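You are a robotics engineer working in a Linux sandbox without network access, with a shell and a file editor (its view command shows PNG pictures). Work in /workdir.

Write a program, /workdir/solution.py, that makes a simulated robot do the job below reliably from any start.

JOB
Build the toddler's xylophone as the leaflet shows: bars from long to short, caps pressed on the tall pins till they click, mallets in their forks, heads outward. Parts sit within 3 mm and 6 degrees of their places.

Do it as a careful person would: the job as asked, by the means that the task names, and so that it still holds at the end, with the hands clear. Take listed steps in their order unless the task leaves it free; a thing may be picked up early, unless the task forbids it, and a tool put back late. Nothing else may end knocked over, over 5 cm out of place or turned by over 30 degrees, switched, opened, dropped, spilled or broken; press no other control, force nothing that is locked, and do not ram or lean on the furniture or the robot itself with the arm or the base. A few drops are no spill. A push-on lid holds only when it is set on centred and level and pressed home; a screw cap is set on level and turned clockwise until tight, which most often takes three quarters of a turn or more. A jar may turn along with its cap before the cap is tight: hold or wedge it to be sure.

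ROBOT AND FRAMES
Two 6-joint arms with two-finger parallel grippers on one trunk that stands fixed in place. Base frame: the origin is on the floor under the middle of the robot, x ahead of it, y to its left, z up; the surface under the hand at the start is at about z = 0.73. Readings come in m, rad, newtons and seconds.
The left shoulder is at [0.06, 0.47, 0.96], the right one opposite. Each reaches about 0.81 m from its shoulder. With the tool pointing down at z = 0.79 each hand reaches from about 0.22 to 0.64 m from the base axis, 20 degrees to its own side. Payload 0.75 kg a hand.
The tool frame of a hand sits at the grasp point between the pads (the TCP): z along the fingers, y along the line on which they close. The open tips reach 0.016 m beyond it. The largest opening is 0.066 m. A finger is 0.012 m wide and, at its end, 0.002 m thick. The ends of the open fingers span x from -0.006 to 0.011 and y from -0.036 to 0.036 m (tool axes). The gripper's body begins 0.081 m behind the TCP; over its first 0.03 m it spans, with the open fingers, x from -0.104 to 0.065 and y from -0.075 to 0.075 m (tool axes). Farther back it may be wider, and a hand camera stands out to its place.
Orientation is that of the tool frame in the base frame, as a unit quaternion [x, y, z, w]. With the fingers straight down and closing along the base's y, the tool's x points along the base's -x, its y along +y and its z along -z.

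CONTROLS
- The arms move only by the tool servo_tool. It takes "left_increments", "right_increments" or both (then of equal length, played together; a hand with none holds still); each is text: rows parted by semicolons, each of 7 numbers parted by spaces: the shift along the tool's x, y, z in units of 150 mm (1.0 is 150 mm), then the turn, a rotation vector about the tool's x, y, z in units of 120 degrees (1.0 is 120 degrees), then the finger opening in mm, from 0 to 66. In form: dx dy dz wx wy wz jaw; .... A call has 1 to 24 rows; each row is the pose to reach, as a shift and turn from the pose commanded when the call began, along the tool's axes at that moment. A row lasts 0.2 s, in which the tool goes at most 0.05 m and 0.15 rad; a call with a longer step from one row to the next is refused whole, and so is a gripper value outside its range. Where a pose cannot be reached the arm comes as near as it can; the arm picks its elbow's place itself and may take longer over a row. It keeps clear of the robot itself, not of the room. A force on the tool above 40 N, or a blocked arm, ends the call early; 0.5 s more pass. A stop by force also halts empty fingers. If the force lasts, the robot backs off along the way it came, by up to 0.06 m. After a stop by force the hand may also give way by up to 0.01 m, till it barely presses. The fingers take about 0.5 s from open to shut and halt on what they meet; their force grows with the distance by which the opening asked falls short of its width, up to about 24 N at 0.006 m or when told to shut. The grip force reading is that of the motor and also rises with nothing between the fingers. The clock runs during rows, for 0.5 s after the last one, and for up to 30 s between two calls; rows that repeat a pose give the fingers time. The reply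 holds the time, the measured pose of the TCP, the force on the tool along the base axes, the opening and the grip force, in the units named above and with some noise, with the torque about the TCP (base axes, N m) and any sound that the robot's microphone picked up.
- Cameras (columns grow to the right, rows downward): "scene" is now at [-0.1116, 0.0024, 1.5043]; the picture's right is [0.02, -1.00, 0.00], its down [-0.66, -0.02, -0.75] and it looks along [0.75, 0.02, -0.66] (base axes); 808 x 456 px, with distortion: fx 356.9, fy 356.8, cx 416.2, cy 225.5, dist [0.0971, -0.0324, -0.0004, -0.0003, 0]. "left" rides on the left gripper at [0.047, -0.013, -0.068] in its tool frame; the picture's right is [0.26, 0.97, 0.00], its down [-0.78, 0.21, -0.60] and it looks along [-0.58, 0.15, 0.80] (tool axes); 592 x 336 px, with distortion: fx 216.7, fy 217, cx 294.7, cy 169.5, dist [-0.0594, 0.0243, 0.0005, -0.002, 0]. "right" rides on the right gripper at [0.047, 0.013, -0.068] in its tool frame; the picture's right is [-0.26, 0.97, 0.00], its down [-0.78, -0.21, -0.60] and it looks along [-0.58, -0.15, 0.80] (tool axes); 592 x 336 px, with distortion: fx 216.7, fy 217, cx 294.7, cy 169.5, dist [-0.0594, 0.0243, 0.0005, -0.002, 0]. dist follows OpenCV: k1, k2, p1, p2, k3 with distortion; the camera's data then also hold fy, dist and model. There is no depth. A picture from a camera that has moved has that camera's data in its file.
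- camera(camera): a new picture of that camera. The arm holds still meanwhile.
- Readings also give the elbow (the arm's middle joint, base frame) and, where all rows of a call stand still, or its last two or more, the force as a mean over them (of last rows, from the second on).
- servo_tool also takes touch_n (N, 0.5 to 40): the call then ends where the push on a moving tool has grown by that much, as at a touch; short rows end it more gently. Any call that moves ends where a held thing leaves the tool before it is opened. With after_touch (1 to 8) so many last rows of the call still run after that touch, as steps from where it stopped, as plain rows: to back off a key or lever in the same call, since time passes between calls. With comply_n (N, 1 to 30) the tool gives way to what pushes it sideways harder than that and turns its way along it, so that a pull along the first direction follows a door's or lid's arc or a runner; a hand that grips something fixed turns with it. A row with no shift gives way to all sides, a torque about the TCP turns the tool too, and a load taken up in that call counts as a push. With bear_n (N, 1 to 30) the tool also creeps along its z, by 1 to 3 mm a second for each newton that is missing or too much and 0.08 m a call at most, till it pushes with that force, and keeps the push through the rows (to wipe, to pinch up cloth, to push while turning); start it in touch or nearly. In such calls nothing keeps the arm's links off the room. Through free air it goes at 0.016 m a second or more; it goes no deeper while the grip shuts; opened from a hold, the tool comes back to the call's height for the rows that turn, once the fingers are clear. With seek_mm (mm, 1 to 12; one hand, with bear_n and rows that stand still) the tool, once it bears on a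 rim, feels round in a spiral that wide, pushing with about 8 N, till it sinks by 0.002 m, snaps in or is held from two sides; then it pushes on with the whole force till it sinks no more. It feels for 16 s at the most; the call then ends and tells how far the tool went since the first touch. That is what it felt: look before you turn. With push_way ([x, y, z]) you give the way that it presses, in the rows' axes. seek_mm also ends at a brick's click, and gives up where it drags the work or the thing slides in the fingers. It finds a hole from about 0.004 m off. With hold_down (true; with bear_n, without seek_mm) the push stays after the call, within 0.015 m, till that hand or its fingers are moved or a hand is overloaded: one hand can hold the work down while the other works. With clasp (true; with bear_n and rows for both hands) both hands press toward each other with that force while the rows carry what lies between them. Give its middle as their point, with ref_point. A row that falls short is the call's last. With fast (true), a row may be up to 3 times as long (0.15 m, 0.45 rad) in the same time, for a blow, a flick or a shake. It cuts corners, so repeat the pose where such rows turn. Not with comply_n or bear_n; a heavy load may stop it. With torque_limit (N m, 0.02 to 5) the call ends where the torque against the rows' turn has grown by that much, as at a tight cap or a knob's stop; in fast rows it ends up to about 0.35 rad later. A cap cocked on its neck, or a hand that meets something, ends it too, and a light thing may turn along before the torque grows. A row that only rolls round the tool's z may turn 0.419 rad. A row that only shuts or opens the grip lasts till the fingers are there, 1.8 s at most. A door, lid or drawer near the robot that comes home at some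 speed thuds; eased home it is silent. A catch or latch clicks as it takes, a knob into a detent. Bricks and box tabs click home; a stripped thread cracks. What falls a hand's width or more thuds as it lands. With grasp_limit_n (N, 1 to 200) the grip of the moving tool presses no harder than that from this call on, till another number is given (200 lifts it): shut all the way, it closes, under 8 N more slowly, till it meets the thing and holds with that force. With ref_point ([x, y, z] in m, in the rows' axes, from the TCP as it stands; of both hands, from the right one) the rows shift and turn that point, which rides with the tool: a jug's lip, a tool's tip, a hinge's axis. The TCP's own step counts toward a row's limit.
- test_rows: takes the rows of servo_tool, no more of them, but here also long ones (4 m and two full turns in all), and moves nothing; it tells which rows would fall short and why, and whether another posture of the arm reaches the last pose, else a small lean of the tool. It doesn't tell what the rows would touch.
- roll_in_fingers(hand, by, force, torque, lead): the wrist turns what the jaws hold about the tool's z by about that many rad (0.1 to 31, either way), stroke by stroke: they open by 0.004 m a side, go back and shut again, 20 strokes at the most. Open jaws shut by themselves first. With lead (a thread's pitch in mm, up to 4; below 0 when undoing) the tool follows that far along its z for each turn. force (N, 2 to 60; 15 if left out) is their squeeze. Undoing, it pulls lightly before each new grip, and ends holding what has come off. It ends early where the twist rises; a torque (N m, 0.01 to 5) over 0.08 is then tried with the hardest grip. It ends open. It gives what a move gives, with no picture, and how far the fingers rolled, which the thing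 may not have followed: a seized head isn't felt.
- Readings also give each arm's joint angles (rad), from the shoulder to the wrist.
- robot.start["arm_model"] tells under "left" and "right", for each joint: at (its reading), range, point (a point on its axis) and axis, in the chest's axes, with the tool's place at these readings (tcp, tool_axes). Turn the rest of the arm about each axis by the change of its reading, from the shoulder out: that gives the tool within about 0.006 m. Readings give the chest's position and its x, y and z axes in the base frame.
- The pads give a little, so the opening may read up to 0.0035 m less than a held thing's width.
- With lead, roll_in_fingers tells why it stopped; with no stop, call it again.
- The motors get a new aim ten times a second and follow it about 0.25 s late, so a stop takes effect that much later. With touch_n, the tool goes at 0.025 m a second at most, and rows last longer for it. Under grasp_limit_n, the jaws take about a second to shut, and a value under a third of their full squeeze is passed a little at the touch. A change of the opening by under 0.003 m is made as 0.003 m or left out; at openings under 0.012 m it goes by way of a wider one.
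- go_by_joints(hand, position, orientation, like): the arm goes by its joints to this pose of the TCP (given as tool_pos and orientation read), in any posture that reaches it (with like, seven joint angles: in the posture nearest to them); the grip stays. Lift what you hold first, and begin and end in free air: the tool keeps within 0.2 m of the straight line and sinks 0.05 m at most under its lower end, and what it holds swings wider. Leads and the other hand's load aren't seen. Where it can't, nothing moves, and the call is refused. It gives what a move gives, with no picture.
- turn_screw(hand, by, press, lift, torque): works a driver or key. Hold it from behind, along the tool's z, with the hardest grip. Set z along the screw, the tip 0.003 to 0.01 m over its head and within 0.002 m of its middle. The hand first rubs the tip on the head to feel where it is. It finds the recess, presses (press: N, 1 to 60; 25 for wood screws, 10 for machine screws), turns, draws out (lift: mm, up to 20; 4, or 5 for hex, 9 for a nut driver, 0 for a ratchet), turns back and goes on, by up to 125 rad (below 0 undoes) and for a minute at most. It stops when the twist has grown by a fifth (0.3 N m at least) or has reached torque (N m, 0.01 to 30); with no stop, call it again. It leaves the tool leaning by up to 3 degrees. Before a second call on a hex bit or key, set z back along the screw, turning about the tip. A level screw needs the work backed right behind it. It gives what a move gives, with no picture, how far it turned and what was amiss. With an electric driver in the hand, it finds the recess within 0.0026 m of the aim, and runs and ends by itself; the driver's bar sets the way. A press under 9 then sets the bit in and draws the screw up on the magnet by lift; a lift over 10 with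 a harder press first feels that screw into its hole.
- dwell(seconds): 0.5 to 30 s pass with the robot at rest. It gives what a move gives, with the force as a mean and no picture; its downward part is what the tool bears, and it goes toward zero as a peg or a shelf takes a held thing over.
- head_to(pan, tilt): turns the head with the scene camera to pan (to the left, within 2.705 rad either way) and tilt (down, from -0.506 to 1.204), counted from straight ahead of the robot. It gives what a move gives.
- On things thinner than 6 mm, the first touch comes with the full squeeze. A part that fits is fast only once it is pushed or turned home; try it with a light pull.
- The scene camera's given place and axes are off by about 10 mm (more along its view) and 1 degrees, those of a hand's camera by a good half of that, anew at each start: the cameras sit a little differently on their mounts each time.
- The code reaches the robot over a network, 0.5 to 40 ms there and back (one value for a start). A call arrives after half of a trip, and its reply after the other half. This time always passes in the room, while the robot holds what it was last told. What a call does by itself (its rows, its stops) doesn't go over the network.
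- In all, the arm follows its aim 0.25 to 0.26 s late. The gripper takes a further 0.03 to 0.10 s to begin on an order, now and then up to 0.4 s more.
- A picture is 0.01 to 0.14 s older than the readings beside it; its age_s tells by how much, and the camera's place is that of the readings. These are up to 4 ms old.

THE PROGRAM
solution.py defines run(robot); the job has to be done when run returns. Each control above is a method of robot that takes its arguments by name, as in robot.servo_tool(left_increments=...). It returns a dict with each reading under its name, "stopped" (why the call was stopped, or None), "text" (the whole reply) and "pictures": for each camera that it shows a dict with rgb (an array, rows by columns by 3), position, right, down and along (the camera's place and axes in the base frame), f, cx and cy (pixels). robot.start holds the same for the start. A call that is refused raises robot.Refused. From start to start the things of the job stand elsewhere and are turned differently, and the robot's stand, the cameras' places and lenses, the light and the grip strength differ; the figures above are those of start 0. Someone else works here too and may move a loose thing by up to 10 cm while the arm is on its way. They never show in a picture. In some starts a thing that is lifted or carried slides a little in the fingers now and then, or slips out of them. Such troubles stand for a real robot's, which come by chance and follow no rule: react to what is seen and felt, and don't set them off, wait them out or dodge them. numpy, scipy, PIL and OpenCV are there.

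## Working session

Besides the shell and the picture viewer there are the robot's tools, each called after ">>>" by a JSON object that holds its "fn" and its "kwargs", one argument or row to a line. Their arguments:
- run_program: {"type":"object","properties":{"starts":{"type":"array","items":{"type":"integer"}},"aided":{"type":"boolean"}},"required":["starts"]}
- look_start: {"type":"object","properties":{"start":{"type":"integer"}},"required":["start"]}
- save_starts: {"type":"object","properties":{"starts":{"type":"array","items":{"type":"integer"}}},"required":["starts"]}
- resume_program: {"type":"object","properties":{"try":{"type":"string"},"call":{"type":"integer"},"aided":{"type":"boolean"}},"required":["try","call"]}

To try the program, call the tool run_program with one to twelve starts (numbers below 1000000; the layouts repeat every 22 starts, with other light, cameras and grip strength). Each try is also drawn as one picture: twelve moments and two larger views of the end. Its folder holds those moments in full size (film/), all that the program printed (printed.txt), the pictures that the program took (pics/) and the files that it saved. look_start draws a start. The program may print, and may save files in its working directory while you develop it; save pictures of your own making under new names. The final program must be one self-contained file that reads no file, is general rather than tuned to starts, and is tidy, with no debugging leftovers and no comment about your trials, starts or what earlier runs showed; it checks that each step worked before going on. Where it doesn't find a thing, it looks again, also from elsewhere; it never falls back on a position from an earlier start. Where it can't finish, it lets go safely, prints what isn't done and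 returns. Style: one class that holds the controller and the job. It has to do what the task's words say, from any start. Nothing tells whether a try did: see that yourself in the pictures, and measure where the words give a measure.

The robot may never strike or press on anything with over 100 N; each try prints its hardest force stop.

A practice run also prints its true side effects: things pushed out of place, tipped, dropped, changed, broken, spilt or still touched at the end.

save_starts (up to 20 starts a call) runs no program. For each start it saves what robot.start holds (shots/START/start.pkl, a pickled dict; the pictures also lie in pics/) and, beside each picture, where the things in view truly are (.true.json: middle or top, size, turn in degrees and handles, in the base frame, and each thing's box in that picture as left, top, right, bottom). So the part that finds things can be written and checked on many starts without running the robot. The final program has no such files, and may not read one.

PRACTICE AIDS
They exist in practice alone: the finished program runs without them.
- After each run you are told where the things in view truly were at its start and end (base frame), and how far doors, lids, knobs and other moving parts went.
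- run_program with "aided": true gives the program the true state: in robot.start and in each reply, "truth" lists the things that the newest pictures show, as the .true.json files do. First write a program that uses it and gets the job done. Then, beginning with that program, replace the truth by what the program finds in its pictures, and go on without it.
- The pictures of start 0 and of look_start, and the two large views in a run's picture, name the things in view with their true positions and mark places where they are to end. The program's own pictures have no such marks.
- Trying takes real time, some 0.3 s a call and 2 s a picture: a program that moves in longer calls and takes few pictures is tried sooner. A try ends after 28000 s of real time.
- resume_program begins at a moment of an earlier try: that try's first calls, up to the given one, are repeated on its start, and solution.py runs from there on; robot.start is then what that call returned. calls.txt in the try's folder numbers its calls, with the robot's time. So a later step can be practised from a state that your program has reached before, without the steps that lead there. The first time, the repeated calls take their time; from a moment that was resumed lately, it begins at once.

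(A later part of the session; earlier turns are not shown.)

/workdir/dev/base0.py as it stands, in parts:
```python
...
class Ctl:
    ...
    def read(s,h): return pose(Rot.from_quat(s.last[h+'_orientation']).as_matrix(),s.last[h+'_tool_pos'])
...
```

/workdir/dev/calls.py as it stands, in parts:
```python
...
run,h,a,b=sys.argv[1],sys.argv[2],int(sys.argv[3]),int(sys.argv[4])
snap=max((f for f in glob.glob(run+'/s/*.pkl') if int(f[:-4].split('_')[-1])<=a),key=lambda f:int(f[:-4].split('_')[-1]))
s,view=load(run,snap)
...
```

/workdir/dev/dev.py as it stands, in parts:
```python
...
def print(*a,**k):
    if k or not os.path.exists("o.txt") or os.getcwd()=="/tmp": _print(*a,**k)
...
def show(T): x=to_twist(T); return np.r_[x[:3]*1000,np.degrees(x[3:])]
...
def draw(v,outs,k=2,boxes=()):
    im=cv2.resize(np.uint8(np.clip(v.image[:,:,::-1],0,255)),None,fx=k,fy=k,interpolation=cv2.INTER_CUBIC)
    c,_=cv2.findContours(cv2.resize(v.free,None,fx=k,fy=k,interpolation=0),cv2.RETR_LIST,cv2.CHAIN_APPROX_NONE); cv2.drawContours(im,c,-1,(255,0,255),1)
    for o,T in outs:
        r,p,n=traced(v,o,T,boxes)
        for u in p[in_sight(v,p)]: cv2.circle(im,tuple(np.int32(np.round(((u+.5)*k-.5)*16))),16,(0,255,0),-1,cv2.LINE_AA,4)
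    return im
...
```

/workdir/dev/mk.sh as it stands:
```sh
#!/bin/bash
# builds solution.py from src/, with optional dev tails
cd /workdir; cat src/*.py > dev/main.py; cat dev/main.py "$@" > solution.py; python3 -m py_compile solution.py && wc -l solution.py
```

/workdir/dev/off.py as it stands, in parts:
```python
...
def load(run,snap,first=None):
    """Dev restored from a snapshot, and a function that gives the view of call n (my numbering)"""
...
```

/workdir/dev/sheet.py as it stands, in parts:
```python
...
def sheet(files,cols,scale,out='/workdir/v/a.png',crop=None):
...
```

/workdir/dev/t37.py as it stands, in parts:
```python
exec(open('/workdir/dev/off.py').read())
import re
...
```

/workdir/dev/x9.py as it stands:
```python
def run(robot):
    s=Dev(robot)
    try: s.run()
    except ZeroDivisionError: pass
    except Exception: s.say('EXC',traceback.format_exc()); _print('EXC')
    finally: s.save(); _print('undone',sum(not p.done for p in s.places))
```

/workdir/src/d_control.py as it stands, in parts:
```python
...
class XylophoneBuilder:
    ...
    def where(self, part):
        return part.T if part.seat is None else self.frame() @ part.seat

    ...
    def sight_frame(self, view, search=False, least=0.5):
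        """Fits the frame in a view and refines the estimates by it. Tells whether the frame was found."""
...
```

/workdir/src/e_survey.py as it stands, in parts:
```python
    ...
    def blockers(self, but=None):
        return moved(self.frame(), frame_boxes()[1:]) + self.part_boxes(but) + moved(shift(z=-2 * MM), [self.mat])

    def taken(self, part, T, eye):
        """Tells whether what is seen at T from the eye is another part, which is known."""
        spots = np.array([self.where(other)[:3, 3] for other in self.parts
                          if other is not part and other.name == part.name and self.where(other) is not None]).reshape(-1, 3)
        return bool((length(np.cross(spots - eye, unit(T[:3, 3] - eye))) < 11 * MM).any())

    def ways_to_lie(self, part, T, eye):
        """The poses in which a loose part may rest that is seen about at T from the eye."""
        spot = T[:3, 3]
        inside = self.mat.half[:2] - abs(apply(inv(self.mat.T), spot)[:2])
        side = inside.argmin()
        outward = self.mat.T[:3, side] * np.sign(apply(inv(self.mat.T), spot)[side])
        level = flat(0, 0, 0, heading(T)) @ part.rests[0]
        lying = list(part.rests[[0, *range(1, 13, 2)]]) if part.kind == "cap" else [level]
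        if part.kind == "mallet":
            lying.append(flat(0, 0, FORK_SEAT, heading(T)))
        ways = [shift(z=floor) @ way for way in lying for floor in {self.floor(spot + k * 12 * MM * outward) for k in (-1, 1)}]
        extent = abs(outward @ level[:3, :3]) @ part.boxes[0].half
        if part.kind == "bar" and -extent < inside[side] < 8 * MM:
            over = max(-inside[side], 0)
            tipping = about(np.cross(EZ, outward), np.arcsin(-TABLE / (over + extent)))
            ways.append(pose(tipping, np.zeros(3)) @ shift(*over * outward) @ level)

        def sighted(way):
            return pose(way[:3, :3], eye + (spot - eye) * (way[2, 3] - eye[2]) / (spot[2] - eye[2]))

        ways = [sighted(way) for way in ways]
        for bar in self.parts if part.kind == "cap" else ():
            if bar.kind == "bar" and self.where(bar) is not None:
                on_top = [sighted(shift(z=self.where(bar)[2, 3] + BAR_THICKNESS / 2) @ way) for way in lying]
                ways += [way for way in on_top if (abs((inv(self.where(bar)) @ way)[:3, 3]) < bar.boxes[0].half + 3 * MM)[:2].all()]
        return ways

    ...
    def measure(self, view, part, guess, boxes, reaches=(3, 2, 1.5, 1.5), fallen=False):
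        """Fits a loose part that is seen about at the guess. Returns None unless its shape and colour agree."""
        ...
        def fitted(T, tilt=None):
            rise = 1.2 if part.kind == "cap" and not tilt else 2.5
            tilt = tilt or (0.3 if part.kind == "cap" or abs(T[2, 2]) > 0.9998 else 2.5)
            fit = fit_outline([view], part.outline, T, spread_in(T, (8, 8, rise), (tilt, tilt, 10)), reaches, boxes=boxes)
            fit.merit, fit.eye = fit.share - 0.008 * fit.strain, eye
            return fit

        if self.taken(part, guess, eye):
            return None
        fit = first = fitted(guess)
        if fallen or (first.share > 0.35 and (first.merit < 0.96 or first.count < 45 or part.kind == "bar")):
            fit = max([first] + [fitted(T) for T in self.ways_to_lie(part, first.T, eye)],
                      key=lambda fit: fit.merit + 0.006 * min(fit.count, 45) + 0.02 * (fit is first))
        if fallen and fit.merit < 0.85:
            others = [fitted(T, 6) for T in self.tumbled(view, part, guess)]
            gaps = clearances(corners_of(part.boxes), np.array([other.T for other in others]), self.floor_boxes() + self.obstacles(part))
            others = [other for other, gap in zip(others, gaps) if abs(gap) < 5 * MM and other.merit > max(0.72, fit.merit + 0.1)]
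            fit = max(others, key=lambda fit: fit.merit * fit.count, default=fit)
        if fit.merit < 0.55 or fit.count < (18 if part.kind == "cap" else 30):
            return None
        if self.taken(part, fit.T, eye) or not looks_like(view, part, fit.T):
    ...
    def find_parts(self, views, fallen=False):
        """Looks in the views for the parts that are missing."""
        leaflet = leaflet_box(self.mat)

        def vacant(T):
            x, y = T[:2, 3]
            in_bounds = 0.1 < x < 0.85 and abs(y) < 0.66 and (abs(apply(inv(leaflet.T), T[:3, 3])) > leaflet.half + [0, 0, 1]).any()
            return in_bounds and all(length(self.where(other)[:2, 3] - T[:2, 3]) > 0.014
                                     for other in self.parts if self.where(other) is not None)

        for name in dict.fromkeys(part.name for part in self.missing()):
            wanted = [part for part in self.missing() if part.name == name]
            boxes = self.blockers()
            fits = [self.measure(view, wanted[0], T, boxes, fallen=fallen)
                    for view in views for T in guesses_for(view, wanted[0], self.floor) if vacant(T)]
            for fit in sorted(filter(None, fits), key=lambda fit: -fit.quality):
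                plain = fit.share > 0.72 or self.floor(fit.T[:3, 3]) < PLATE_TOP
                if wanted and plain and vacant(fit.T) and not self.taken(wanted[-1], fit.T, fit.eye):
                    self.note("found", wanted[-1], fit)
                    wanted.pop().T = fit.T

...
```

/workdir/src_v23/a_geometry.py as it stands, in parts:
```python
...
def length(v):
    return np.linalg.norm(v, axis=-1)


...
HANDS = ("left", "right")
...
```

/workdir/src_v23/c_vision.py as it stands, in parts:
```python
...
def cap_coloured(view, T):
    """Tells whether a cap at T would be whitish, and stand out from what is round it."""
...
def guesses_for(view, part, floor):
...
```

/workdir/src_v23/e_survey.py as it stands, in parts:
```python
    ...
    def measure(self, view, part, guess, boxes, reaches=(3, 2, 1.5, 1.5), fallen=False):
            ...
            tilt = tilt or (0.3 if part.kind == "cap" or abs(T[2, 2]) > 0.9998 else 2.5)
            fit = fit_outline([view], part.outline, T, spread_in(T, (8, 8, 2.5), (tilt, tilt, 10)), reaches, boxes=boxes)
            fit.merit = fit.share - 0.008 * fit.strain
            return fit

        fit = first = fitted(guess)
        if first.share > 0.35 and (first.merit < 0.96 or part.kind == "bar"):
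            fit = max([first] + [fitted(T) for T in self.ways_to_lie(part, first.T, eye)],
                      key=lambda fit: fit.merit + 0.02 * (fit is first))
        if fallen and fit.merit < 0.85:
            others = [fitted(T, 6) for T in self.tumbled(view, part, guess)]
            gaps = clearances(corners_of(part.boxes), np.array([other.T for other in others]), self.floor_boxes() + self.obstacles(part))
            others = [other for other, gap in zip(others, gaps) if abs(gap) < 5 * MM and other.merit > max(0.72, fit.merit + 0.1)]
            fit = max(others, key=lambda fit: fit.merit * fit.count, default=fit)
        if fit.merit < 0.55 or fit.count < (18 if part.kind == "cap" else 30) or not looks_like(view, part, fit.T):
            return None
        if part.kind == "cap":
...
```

```bash
cd /workdir; dev/mk.sh dev/dev.py dev/x9.py; cat > dev/t38.py <<'E'
exec(open('/workdir/dev/off.py').read())
run='runs/'+sys.argv[1]; a,b=int(sys.argv[2]),int(sys.argv[3])
snap=min(glob.glob(run+'/s/*.pkl'),key=lambda f:abs(int(f.split('_')[-1][:-4])-a))
s,view=load(run,snap); s.note=lambda *a:None; print(snap)
for h in HANDS: s.held[h]=None
lost=[p for p in s.parts if p.kind=='cap' and p.seat is None and (p.T is None or len(sys.argv)>4)]
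print(len(lost),'missing'); ims=[]
for n in [n for n in s.cams if a<=n<=b]:
    for p in lost: p.T=p.in_hand=None
    v=view(n); ok=s.sight_frame(v,least=0.7); got=[]
    s.note=lambda w,*a: got.append(a[1]) if w=='found' else None
    t=time.time(); s.find_parts([v],fallen=True)
    print(n,ok,[(show(f.T).round().tolist(),round(f.share,2),f.count) for f in got],'%.1fs'%(time.time()-t))
    ims.append(draw(v,[(cap_outline,f.T) for f in got],1)); cv2.putText(ims[-1],str(n),(4,14),0,0.5,(0,255,255),1)
sheet(ims[:12],3,1)
E
python3 dev/t38.py 023_start36 601 745; python3 dev/t38.py 023_start38 622 650 x
```

```text
2033 solution.py
runs/023_start36/s/fill_601.pkl
1 missing
601 True [([560.0, -154.0, 53.0, 109.0, 24.0, -77.0], 1.0, 58)] 1.2s
603 True [([561.0, -156.0, 21.0, -0.0, 0.0, 0.0], 1.0, 18)] 0.2s
605 True [([561.0, -154.0, 53.0, 123.0, 37.0, -69.0], 1.0, 58)] 1.1s
607 True [] 0.2s
609 True [] 0.2s
612 True [] 1.1s
615 True [] 0.2s
617 True [] 0.0s
620 True [] 0.0s
623 True [] 1.2s
626 True [] 0.0s
628 True [] 1.0s
630 False [] 1.1s
632 True [] 0.0s
635 True [] 1.1s
637 True [] 0.0s
641 True [] 2.1s
643 True [] 0.0s
646 False [] 1.0s
649 True [([561.0, -159.0, 21.0, -0.0, -0.0, 0.0], 1.0, 19)] 1.3s
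651 True [([561.0, -154.0, 53.0, 123.0, 38.0, -68.0], 1.0, 58)] 1.2s
653 True [([565.0, -156.0, 21.0, 0.0, -0.0, -0.0], 1.0, 22)] 0.2s
655 True [] 1.1s
658 True [] 0.0s
661 True [([560.0, -154.0, 53.0, 37.0, -84.0, 37.0], 1.0, 58)] 1.2s
663 True [] 0.0s
665 True [] 2.1s
668 True [] 1.0s
671 True [] 1.1s
674 True [] 1.0s
677 True [] 2.2s
679 True [] 0.1s
682 True [] 0.0s
684 True [] 0.9s
686 True [] 0.0s
689 False [] 1.0s
692 True [] 0.0s
694 True [] 0.0s
696 False [] 0.0s
699 True [] 0.0s
702 True [] 0.0s
704 True [] 0.0s
706 True [] 0.0s
708 True [] 0.0s
710 True [] 1.1s
712 True [] 0.0s
714 True [] 0.0s
716 True [] 1.0s
718 True [] 0.9s
721 True [] 0.0s
723 True [] 0.9s
725 False [] 0.0s
728 True [] 0.9s
731 True [] 0.0s
733 True [] 0.0s
735 True [] 0.9s
737 True [([778.0, -290.0, -1.0, 78.0, 32.0, -142.0], 0.85, 23)] 1.0s
739 True [] 1.0s
741 True [] 0.0s
743 True [] 1.0s
runs/023_start38/s/fill_622.pkl
1 missing
622 True [([599.0, -92.0, 53.0, -5.0, 90.0, 5.0], 0.97, 36)] 0.2s
624 True [([599.0, -92.0, 53.0, -5.0, 90.0, 5.0], 1.0, 38)] 1.0s
626 True [([598.0, -92.0, 53.0, 4.0, -90.0, 4.0], 0.84, 27)] 0.1s
628 True [([599.0, -92.0, 53.0, -5.0, 90.0, 5.0], 1.0, 56)] 0.1s
630 True [([599.0, -91.0, 53.0, -5.0, 90.0, 5.0], 1.0, 48)] 0.1s
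632 True [([599.0, -91.0, 53.0, -5.0, 90.0, 5.0], 1.0, 23)] 0.2s
635 True [([599.0, -91.0, 53.0, -3.0, 90.0, 3.0], 0.93, 40)] 1.9s
637 True [] 0.0s
640 True [] 0.0s
642 True [([599.0, -91.0, 53.0, -5.0, 90.0, 5.0], 1.0, 37)] 0.2s
644 True [([597.0, -91.0, 53.0, 3.0, -90.0, 3.0], 0.91, 29)] 1.1s
646 True [([599.0, -91.0, 53.0, -4.0, 90.0, 4.0], 0.98, 44)] 0.2s
648 True [([599.0, -91.0, 53.0, -4.0, 90.0, 4.0], 1.0, 56)] 0.1s
650 True [([599.0, -91.0, 53.0, -4.0, 90.0, 4.0], 1.0, 45)] 0.2s
```

```bash
cd /workdir; cat > dev/t39.py <<'E'
exec(open('/workdir/dev/off.py').read())
run='runs/'+sys.argv[1]; a=int(sys.argv[2])
snap=min(glob.glob(run+'/s/*.pkl'),key=lambda f:abs(int(f.split('_')[-1][:-4])-a))
s,view=load(run,snap); s.note=lambda *a:None
p=[p for p in s.parts if p.kind=='cap' and p.seat is None][0]; p.T=None
for n in map(int,sys.argv[2:]):
    v=view(n); s.sight_frame(v,least=0.7); eye=v.T[:3,3]
    for T in guesses_for(v,p,s.floor):
        if s.taken(p,T,eye): continue
        ff=fit_outline; got=[]
        def spy(*a,**k):
            f=ff(*a,**k); got.append(f); return f
        fit_outline=spy; f=s.measure(v,p,T,s.blockers(),fallen=True); fit_outline=ff
        print(n,T[:3,3]*1000,f and show(f.T))
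        if length(T[:2,3]-[.56,-.155])<0.03:
            for g in got[:16]: print('    ',show(g.T),'%.2f %d %.1f'%(g.share,g.count,g.strain),cap_coloured(v,g.T))
E
python3 dev/t39.py 023_start36 603 607 655
```

```text
603 [ 561.2 -153.9   21.2] [ 561.3 -156.1   21.2   -0.     0.     0. ]
     [ 561.3 -156.1   21.2   -0.     0.     0. ] 1.00 18 0.1 True
     [ 561.3 -156.1   21.2   -0.     0.     0. ] 1.00 18 0.0 True
     [ 561.2 -154.6   22.1    0.6   90.    -0.6] 0.60 12 0.1 True
     [ 560.9 -156.    22.2  -39.    83.7   39. ] 0.68 13 4.0 True
     [ 560.5 -155.4   22.2  -49.9   79.6   49.9] 0.55 12 0.2 True
     [ 563.4 -154.8   22.2  -66.9   70.8   66.9] 0.42 11 0.2 True
     [ 563.2 -155.    22.2  -94.2   48.9   94.3] 0.89 17 0.3 True
     [ 562.1 -155.5   22.2 -100.6   42.   100.6] 0.67 12 2.4 True
     [ 559.9 -154.3   52.4   -0.    -0.     0. ] 0.69 33 0.2 True
     [ 558.9 -154.2   53.    12.4   89.4  -12.4] 0.39 22 2.6 True
     [ 560.2 -154.1   53.7  -36.2   84.6   36.2] 0.77 43 3.2 True
     [ 560.2 -154.1   53.7  -37.1   84.3   37.1] 0.75 42 2.1 True
     [ 559.6 -154.5   52.9  -54.2   77.7   54.2] 0.61 34 4.1 True
     [ 560.1 -154.1   53.3  -97.1   45.9   97.1] 0.55 31 1.0 True
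     [ 559.5 -153.7   52.7 -106.4   35.   106.4] 0.55 31 0.5 True
     [ 561.3 -155.9   21.2    0.  -180.     0. ] 1.00 17 0.0 True
607 [ 564.8 -154.7   21.2] [ 560.1 -153.5   52.9 -101.2   41.1  101.4]
     [ 564.7 -156.6   21.1    0.    -0.     0. ] 1.00 23 0.1 True
     [ 564.7 -156.6   21.1    0.    -0.     0. ] 1.00 23 0.0 True
     [ 565.4 -154.6   22.1   -3.7   89.9    3.7] 0.69 11 0.3 True
     [ 564.3 -156.5   22.2  -36.3   84.6   36.3] 0.75 15 2.7 True
     [ 564.  -156.3   22.2  -48.    80.5   47.9] 0.43 10 0.0 True
     [ 564.5 -154.4   22.1  -70.9   68.2   70.9] 0.40 10 0.1 True
     [ 565.7 -155.5   22.2  -95.4   47.7   95.5] 0.94 17 0.5 True
     [ 564.5 -155.8   22.2 -106.9   34.3  106.9] 0.78 14 0.3 True
     [ 560.4 -154.3   52.     0.    -0.    -0. ] 0.72 42 0.1 True
     [ 560.  -153.9   53.2   26.5   87.2  -26.5] 0.71 41 11.7 True
     [ 560.3 -154.    53.3  -35.6   84.9   35.6] 0.76 44 2.7 True
     [ 560.3 -153.9   53.3  -37.    84.4   37. ] 0.74 43 1.8 True
     [ 562.  -155.5   52.9  -62.1   73.6   62.1] 0.34 19 1.0 True
     [ 560.1 -153.5   52.9 -101.2   41.1  101.4] 0.95 55 2.9 True
     [ 560.  -153.6   53.1 -104.6   37.1  104.8] 0.78 45 1.0 True
     [ 560.3 -153.9   53.6  104.9  -37.3  104.5] 0.83 48 0.4 True
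655 [ 564.4 -148.4   21.2] [ 560.4 -153.7   52.9  126.5   34.5  -69.1]
     [ 564.4 -148.4   21.2    0.     0.     0. ] 0.00 0 0.0 True
     [ 564.4 -148.4   21.2    0.     0.     0. ] 0.00 0 0.0 True
     [ 564.3 -148.6   22.2    0.    90.     0. ] 0.00 0 0.0 True
     [ 564.8 -150.7   22.2  -26.5   87.2   26.5] 0.50 6 0.2 True
     [ 564.3 -149.6   22.2  -44.7   81.7   44.7] 0.64 7 0.1 True
     [ 564.3 -148.6   22.2  -69.3   69.3   69.3] 0.00 0 0.0 True
     [ 565.5 -150.1   22.2  -86.6   56.2   86.6] 0.92 11 0.4 True
     [ 565.2 -149.4   22.2 -109.7   30.6  109.7] 0.89 8 0.0 True
     [ 560.4 -153.9   53.2   -0.1   -0.     0. ] 0.60 35 1.2 True
     [ 561.1 -154.4   52.2    3.7   89.9   -3.7] 0.28 16 0.6 True
     [ 560.3 -153.9   54.2  -37.2   84.4   37.2] 0.81 47 4.4 True
     [ 560.2 -153.9   54.3  -37.8   84.2   37.7] 0.83 48 2.9 True
     [ 561.6 -153.8   52.5  -67.8   70.2   67.9] 0.36 21 0.1 True
     [ 560.3 -153.9   54.8  -97.5   45.8   97.2] 0.55 32 3.8 True
     [ 560.  -153.5   54.1 -104.4   37.4  104.5] 0.66 38 1.9 True
     [ 560.2 -154.8   58.4    1.7  -19.3    4.6] 0.50 29 1.0 True
```

```bash
cd /workdir; python3 - <<'E'
import sys; sys.path.insert(0,'/workdir/dev'); from sub import *
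sub('E','fit.merit, fit.eye = fit.share - 0.008 * fit.strain, eye','fit.merit, fit.eye = fit.share * min(1, fit.count / 40) ** 0.5 - 0.008 * fit.strain, eye')
sub('E','''(first.merit < 0.96 or first.count < 45 or part.kind == "bar")):''','''(first.merit < 0.96 or part.kind == "bar")):''')
sub('E','''key=lambda fit: fit.merit + 0.006 * min(fit.count, 45) + 0.02 * (fit is first))''','''key=lambda fit: fit.merit + 0.02 * (fit is first))''')
sub('E','''list(part.rests[[0, *range(1, 13, 2)]])''','''list(part.rests[[0, *range(1, 25, 2)]])''')
sub('E','''        def vacant(T):''','''        def vacant(part, T):''')
sub('E','''            return in_bounds and all(length(self.where(other)[:2, 3] - T[:2, 3]) > 0.014
                                     for other in self.parts if self.where(other) is not None)''','''            others = [other for other in self.parts if self.where(other) is not None and (part.kind, other.kind) != ("cap", "bar")]
            return in_bounds and all(length(self.where(other)[:2, 3] - T[:2, 3]) > 0.014 for other in others)''')
sub('E','self.floor) if vacant(T)]','self.floor) if vacant(wanted[0], T)]')
sub('E','plain and vacant(fit.T) and','plain and vacant(wanted[-1], fit.T) and')
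E
dev/mk.sh dev/dev.py dev/x9.py; python3 dev/t38.py 023_start36 601 745 | grep -v "\[\] "; python3 dev/t38.py 023_start37 510 860 x| grep -v "\[\] " | cut -c1-250 | head -40
```

```text
2033 solution.py
runs/023_start36/s/fill_601.pkl
1 missing
601 True [([560.0, -154.0, 53.0, 99.0, 44.0, -99.0], 0.9, 52)] 0.3s
603 True [([560.0, -154.0, 53.0, 99.0, 44.0, -99.0], 0.93, 52)] 0.2s
605 True [([560.0, -154.0, 53.0, 99.0, 44.0, -99.0], 1.0, 58)] 0.3s
607 True [([560.0, -154.0, 53.0, 99.0, 43.0, -100.0], 1.0, 58)] 0.3s
609 True [([560.0, -154.0, 53.0, 99.0, 44.0, -99.0], 1.0, 58)] 0.3s
612 True [([560.0, -154.0, 53.0, 98.0, 45.0, -98.0], 1.0, 58)] 1.3s
615 True [([560.0, -154.0, 53.0, 100.0, 43.0, -100.0], 1.0, 58)] 0.2s
617 True [([560.0, -154.0, 53.0, 99.0, 44.0, -99.0], 1.0, 58)] 0.2s
649 True [([560.0, -154.0, 53.0, 99.0, 44.0, -99.0], 1.0, 58)] 1.2s
651 True [([560.0, -154.0, 53.0, 99.0, 44.0, -99.0], 1.0, 58)] 0.3s
653 True [([560.0, -154.0, 53.0, 99.0, 44.0, -99.0], 1.0, 58)] 0.2s
655 True [([560.0, -154.0, 53.0, 99.0, 44.0, -99.0], 1.0, 58)] 0.2s
658 True [([560.0, -154.0, 53.0, 99.0, 44.0, -99.0], 1.0, 58)] 0.2s
661 True [([560.0, -154.0, 53.0, 99.0, 44.0, -99.0], 1.0, 58)] 0.2s
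671 True [([560.0, -154.0, 53.0, 101.0, 42.0, -101.0], 0.9, 52)] 1.2s
679 True [([560.0, -154.0, 53.0, 99.0, 44.0, -99.0], 1.0, 58)] 0.2s
708 True [([560.0, -154.0, 53.0, 106.0, 27.0, -75.0], 1.0, 58)] 1.0s
710 True [([560.0, -154.0, 53.0, 101.0, 42.0, -101.0], 1.0, 25)] 2.0s
737 True [([560.0, -154.0, 53.0, 103.0, 40.0, -94.0], 0.92, 49)] 2.2s
743 True [([560.0, -154.0, 53.0, 44.0, -82.0, 44.0], 0.9, 52)] 1.1s
runs/023_start37/s/fill_505.pkl
3 missing
510 False [([391.0, -321.0, 7.0, -0.0, 0.0, 0.0], 1.0, 58), ([500.0, -344.0, 8.0, -124.0, 6.0, 124.0], 0.91, 30)] 3.1s
519 False [([503.0, -345.0, 7.0, 0.0, 0.0, 0.0], 1.0, 58)] 0.1s
523 False [([503.0, -345.0, 7.0, -0.0, 0.0, 0.0], 1.0, 58)] 0.1s
529 True [([586.0, -44.0, 63.0, 2.0, 12.0, -5.0], 1.0, 33)] 1.1s
534 True [([588.0, -44.0, 52.0, 0.0, 0.0, -0.0], 0.79, 26)] 2.1s
540 True [([589.0, -48.0, 62.0, -2.0, 13.0, -2.0], 0.97, 30)] 1.0s
553 False [([612.0, -467.0, -2.0, -0.0, -180.0, 0.0], 1.0, 54)] 0.2s
558 False [([612.0, -467.0, -2.0, -0.0, -180.0, -0.0], 1.0, 58)] 0.2s
571 True [([420.0, -336.0, 8.0, 48.0, 80.0, -48.0], 0.95, 55)] 0.1s
579 True [([595.0, -45.0, 53.0, -7.0, 90.0, 7.0], 0.86, 25)] 1.1s
592 True [([589.0, -47.0, 52.0, -0.0, -0.0, 0.0], 1.0, 58)] 0.3s
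594 True [([589.0, -47.0, 52.0, -0.0, 0.0, 0.0], 1.0, 58)] 0.3s
597 True [([590.0, -47.0, 52.0, 0.0, -0.0, 0.0], 1.0, 58)] 0.3s
600 True [([589.0, -47.0, 52.0, -0.0, -0.0, 0.0], 0.98, 57)] 0.3s
602 True [([590.0, -47.0, 52.0, -0.0, 0.0, 0.0], 1.0, 58)] 0.3s
607 True [([590.0, -48.0, 52.0, -0.0, -0.0, 0.0], 1.0, 49)] 0.3s
609 True [([582.0, -44.0, 57.0, -24.0, -75.0, -14.0], 0.83, 48)] 1.2s
615 True [([589.0, -47.0, 52.0, -0.0, 0.0, 0.0], 1.0, 58)] 0.2s
618 True [([590.0, -47.0, 52.0, 0.0, -0.0, 0.0], 1.0, 58), ([467.0, -247.0, 7.0, -0.0, -0.0, -0.0], 1.0, 58)] 0.4s
621 True [([467.0, -247.0, 7.0, -0.0, 0.0, 0.0], 1.0, 58)] 0.1s
625 True [([467.0, -247.0, 7.0, -0.0, -0.0, 0.0], 1.0, 58)] 0.1s
631 True [([589.0, -47.0, 52.0, -0.0, -0.0, 0.0], 1.0, 58)] 1.1s
646 True [([588.0, -91.0, 52.0, -0.0, -0.0, 0.0], 1.0, 58), ([589.0, -47.0, 52.0, -0.0, -0.0, 0.0], 1.0, 58)] 1.4s
648 True [([588.0, -91.0, 52.0, 0.0, 0.0, 0.0], 1.0, 58), ([589.0, -47.0, 52.0, -0.0, 0.0, 0.0], 1.0, 58)] 0.4s
651 True [([590.0, -47.0, 52.0, 0.0, -0.0, 0.0], 1.0, 58), ([588.0, -92.0, 52.0, 0.0, -0.0, 0.0], 1.0, 58)] 0.5s
654 True [([588.0, -91.0, 52.0, -0.0, -0.0, 0.0], 1.0, 58), ([589.0, -47.0, 52.0, -0.0, -0.0, 0.0], 1.0, 58)] 0.4s
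656 True [([588.0, -91.0, 52.0, -0.0, 0.0, 0.0], 1.0, 58), ([588.0, -48.0, 53.0, 25.0, -87.0, 25.0], 0.93, 54)] 1.6s
659 True [([590.0, -46.0, 53.0, -86.0, 56.0, 86.0], 1.0, 28)] 2.3s
661 True [([590.0, -47.0, 52.0, -0.0, 0.0, 0.0], 1.0, 58), ([589.0, -92.0, 52.0, 0.0, -0.0, 0.0], 1.0, 58)] 2.5s
680 True [([589.0, -91.0, 52.0, -0.0, -0.0, -0.0], 1.0, 58), ([591.0, -46.0, 52.0, -0.0, 0.0, -0.0], 1.0, 58)] 0.4s
682 True [([588.0, -91.0, 52.0, -0.0, -0.0, -0.0], 1.0, 58), ([590.0, -47.0, 52.0, 0.0, -0.0, 0.0], 1.0, 58)] 0.4s
684 True [([590.0, -47.0, 52.0, 0.0, 0.0, 0.0], 1.0, 58), ([588.0, -91.0, 52.0, 0.0, -0.0, 0.0], 1.0, 33)] 0.4s
687 True [([590.0, -47.0, 52.0, 0.0, -0.0, -0.0], 1.0, 43), ([589.0, -92.0, 52.0, 0.0, -0.0, 0.0], 1.0, 33)] 0.5s
690 True [([588.0, -91.0, 52.0, -0.0, -0.0, 0.0], 1.0, 58), ([590.0, -47.0, 52.0, -0.0, 0.0, 0.0], 1.0, 58)] 0.4s
692 True [([590.0, -47.0, 52.0, -0.0, 0.0, 0.0], 1.0, 58), ([589.0, -91.0, 52.0, 0.0, 0.0, 0.0], 0.98, 57)] 1.6s
695 True [([588.0, -88.0, 53.0, -72.0, 67.0, 72.0], 1.0, 38)] 0.2s
714 True [([590.0, -46.0, 52.0, -0.0, 0.0, 0.0], 1.0, 35)] 0.2s
716 True [([589.0, -91.0, 52.0, -0.0, 0.0, -0.0], 1.0, 58), ([588.0, -48.0, 53.0, 33.0, -86.0, 33.0], 0.98, 57)] 0.4s
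```

```bash
cd /workdir; ls; wc -l src/*.py; cat dev/mk.sh; cat dev/x9.py; cat dev/dev.py
```

```text
__pycache__
dev
pics
runs
shots
solution.py
src
src_v21
src_v23
start0
v
   173 src/a_geometry.py
   330 src/b_models.py
   313 src/c_vision.py
   342 src/d_control.py
   206 src/e_survey.py
   172 src/f_plan.py
   302 src/g_job.py
   122 src/h_run.py
  1960 total
#!/bin/bash
# builds solution.py from src/, with optional dev tails
cd /workdir; cat src/*.py > dev/main.py; cat dev/main.py "$@" > solution.py; python3 -m py_compile solution.py && wc -l solution.py
def run(robot):
    s=Dev(robot)
    try: s.run()
    except ZeroDivisionError: pass
    except Exception: s.say('EXC',traceback.format_exc()); _print('EXC')
    finally: s.save(); _print('undone',sum(not p.done for p in s.places))


import pickle, time, os, traceback, sys
_print=print
def print(*a,**k):
    if k or not os.path.exists("o.txt") or os.getcwd()=="/tmp": _print(*a,**k)
np.set_printoptions(linewidth=200,suppress=True,precision=1)
def show(T): x=to_twist(T); return np.r_[x[:3]*1000,np.degrees(x[3:])]
def pose_text(T):
    z=T[:3,2]; return '%s az %.0f tilt %.0f xz %.2f'%(T[:3,3]*1000,np.degrees(np.arctan2(z[1],z[0])),np.degrees(np.arccos(-z[2])),T[2,0])
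def draw(v,outs,k=2,boxes=()):
    im=cv2.resize(np.uint8(np.clip(v.image[:,:,::-1],0,255)),None,fx=k,fy=k,interpolation=cv2.INTER_CUBIC)
    c,_=cv2.findContours(cv2.resize(v.free,None,fx=k,fy=k,interpolation=0),cv2.RETR_LIST,cv2.CHAIN_APPROX_NONE); cv2.drawContours(im,c,-1,(255,0,255),1)
    for o,T in outs:
        r,p,n=traced(v,o,T,boxes)
        for u in p[in_sight(v,p)]: cv2.circle(im,tuple(np.int32(np.round(((u+.5)*k-.5)*16))),16,(0,255,0),-1,cv2.LINE_AA,4)
    return im
class Dev(XylophoneBuilder):
    def __init__(s,r):
        s.log=[]; s.out=open('o.txt','w'); s.n=0; s.t0=time.time(); os.makedirs('d',exist_ok=True); super().__init__(r)
    def say(s,*a): print(s.n,'%.0f'%s.reading['clock'],*a,file=s.out); s.out.flush()
    def call(s,c,**k):
        t=time.time(); r=super().call(c,**k); s.n+=1
        s.log.append((c,k,{a:b for a,b in r.items() if a!='pictures'},{h:s.command[h].copy() for h in HANDS},time.time()-t))
        if r.get('stopped') or 'out of reach' in r['text']: s.say('STOPPED',c,r['stopped'],[x for x in r['text'].split('\n') if 'reach' in x])
        for key in r:
            if not(key.startswith(('left','right','chest','head')) or key.startswith('stop') or key in('text','clock','pictures','taken','truth')): s.say('KEY',key,r[key])
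        return r
    def look(s,h):
        v=super().look(h); v.n=s.n; v.truth=getattr(s,'truth',None); return v
    def pic(s,tag,v,outs,boxes=()):
        cv2.imwrite('d/%03d_%s.jpg'%(v.n,tag),draw(v,outs,2,boxes))
    def note(s,what,*a):
        if what=='frame':
            v,f=a; s.say('  frame',v.n,'%.2f %d'%(f.share,f.count),s.state[30:]*[1e3,1e3,57.3],'corr',(apply(s.correction[v.hand],v.T[:3,3]-.1*EZ)-v.T[:3,3]+.1*EZ)*1000,'sd',np.sqrt(np.diag(f.covariance))[:3]*1000)
            if s.parts[0].seat is not None or any(s.held.values()): s.pic('frame',v,[(partial(frame_outline,[p.part for p in s.places if p.done]),s.frame())],s.blockers())
        elif what=='found': p,f=a; s.say('found',p.name,show(f.T),'%.2f %d'%(f.share,f.count))
        elif what=='route': p,r,T=a; s.say('route',p.name,r.hand,'final' if r.final else 'rest '+str(show(r.T)),'cost %.2f'%r.cost,pose_text(T),'lee %.2f'%leeway(s.joints_for(r.hand,T)))
        elif what=='check':
            v,p,f,b=a; s.say('  check',p.name,f and '%s d %s %.2f %d'%(show(f.T),(f.T-b)[:3,3]*1000,f.share,f.count)); s.pic('check',v,[(p.outline,f.T if f else b)])
        elif what=='gripped': h,p,short,off=a; s.say('  gripped w %.1f short %.1f'%(s.reading[h+'_grip_width']*1000,short*1000),off*1000)
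        elif what=='held': v,p,f=a; s.say('  held d',(f.T-p.in_hand)[:3,3]*1000,np.degrees(Rotation.from_matrix(f.T[:3,:3]@p.in_hand[:3,:3].T).as_rotvec()),'%.2f %d'%(f.share,f.count)); s.pic('held',v,[(p.outline,f.T)])
        elif what=='shove': p,h,T,w,e=a; s.say('SHOVE',p.name,h,show(p.T),pose_text(T),'way',w*1000,'end',show(e))
        elif what=='lined': s.say('  lined',(a[0]*1000).ravel(),'%.1f'%np.degrees(a[1]))
        elif what=='verify': v,p,f,m=a; s.say('  verify',p.name,(m*1000).ravel(),'%.2f %d'%(f.share,f.count)); s.pic('verify',v,[(p.outline,f.T)])
        else: s.say(what,*a)
    def snapshot(s,name):
        d={k:v for k,v in vars(s).items() if k not in('robot','out','log','reading','t0')}; K=('outline','grips','costs'); o=[[getattr(p,k) for k in K] for p in s.parts]
        for p in s.parts: p.outline=p.grips=p.costs=None
        os.makedirs('s',exist_ok=True); pickle.dump(d,open('s/%s_%d.pkl'%(name,s.n),'wb'))
        for p,f in zip(s.parts,o): p.outline,p.grips,p.costs=f
    def fill(s,place):
        s.snapshot('fill'); super().fill(place); s.say('DONE' if place.done else 'FAILED',place.name)
        s.fails=getattr(s,'fails',0)+(not place.done)
        if s.fails>=getattr(s,'most',2): raise ZeroDivisionError
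    def recover(s):
        s.say('SETBACK',sys.exc_info()[1] if isinstance(sys.exc_info()[1],Setback) else 'EXC '+traceback.format_exc()); super().recover(); s.snapshot('setback')
    def review(s): s.say('REVIEW'); super().review(); s.say('undone',[p.name for p in s.places if p.part and not p.done])
    def restore(s,path):
        d=pickle.load(open(path,'rb')); fresh=s.parts; vars(s).update(d)
        for p,f in zip(s.parts,fresh):
            for k,v in vars(f).items():
                if k in('tumbles','outline','grips','costs','symmetries','rests','marks','boxes') or not hasattr(p,k): setattr(p,k,v)
        for p,f in zip(s.places,new_places()):
            for k,v in vars(f).items():
                if k=='seat' or not hasattr(p,k): setattr(p,k,v)
    def save(s): pickle.dump(s.log,open('log.pkl','wb')); s.say('real %.0f s, in calls %.0f s'%(time.time()-s.t0,sum(l[4] for l in s.log)))
```

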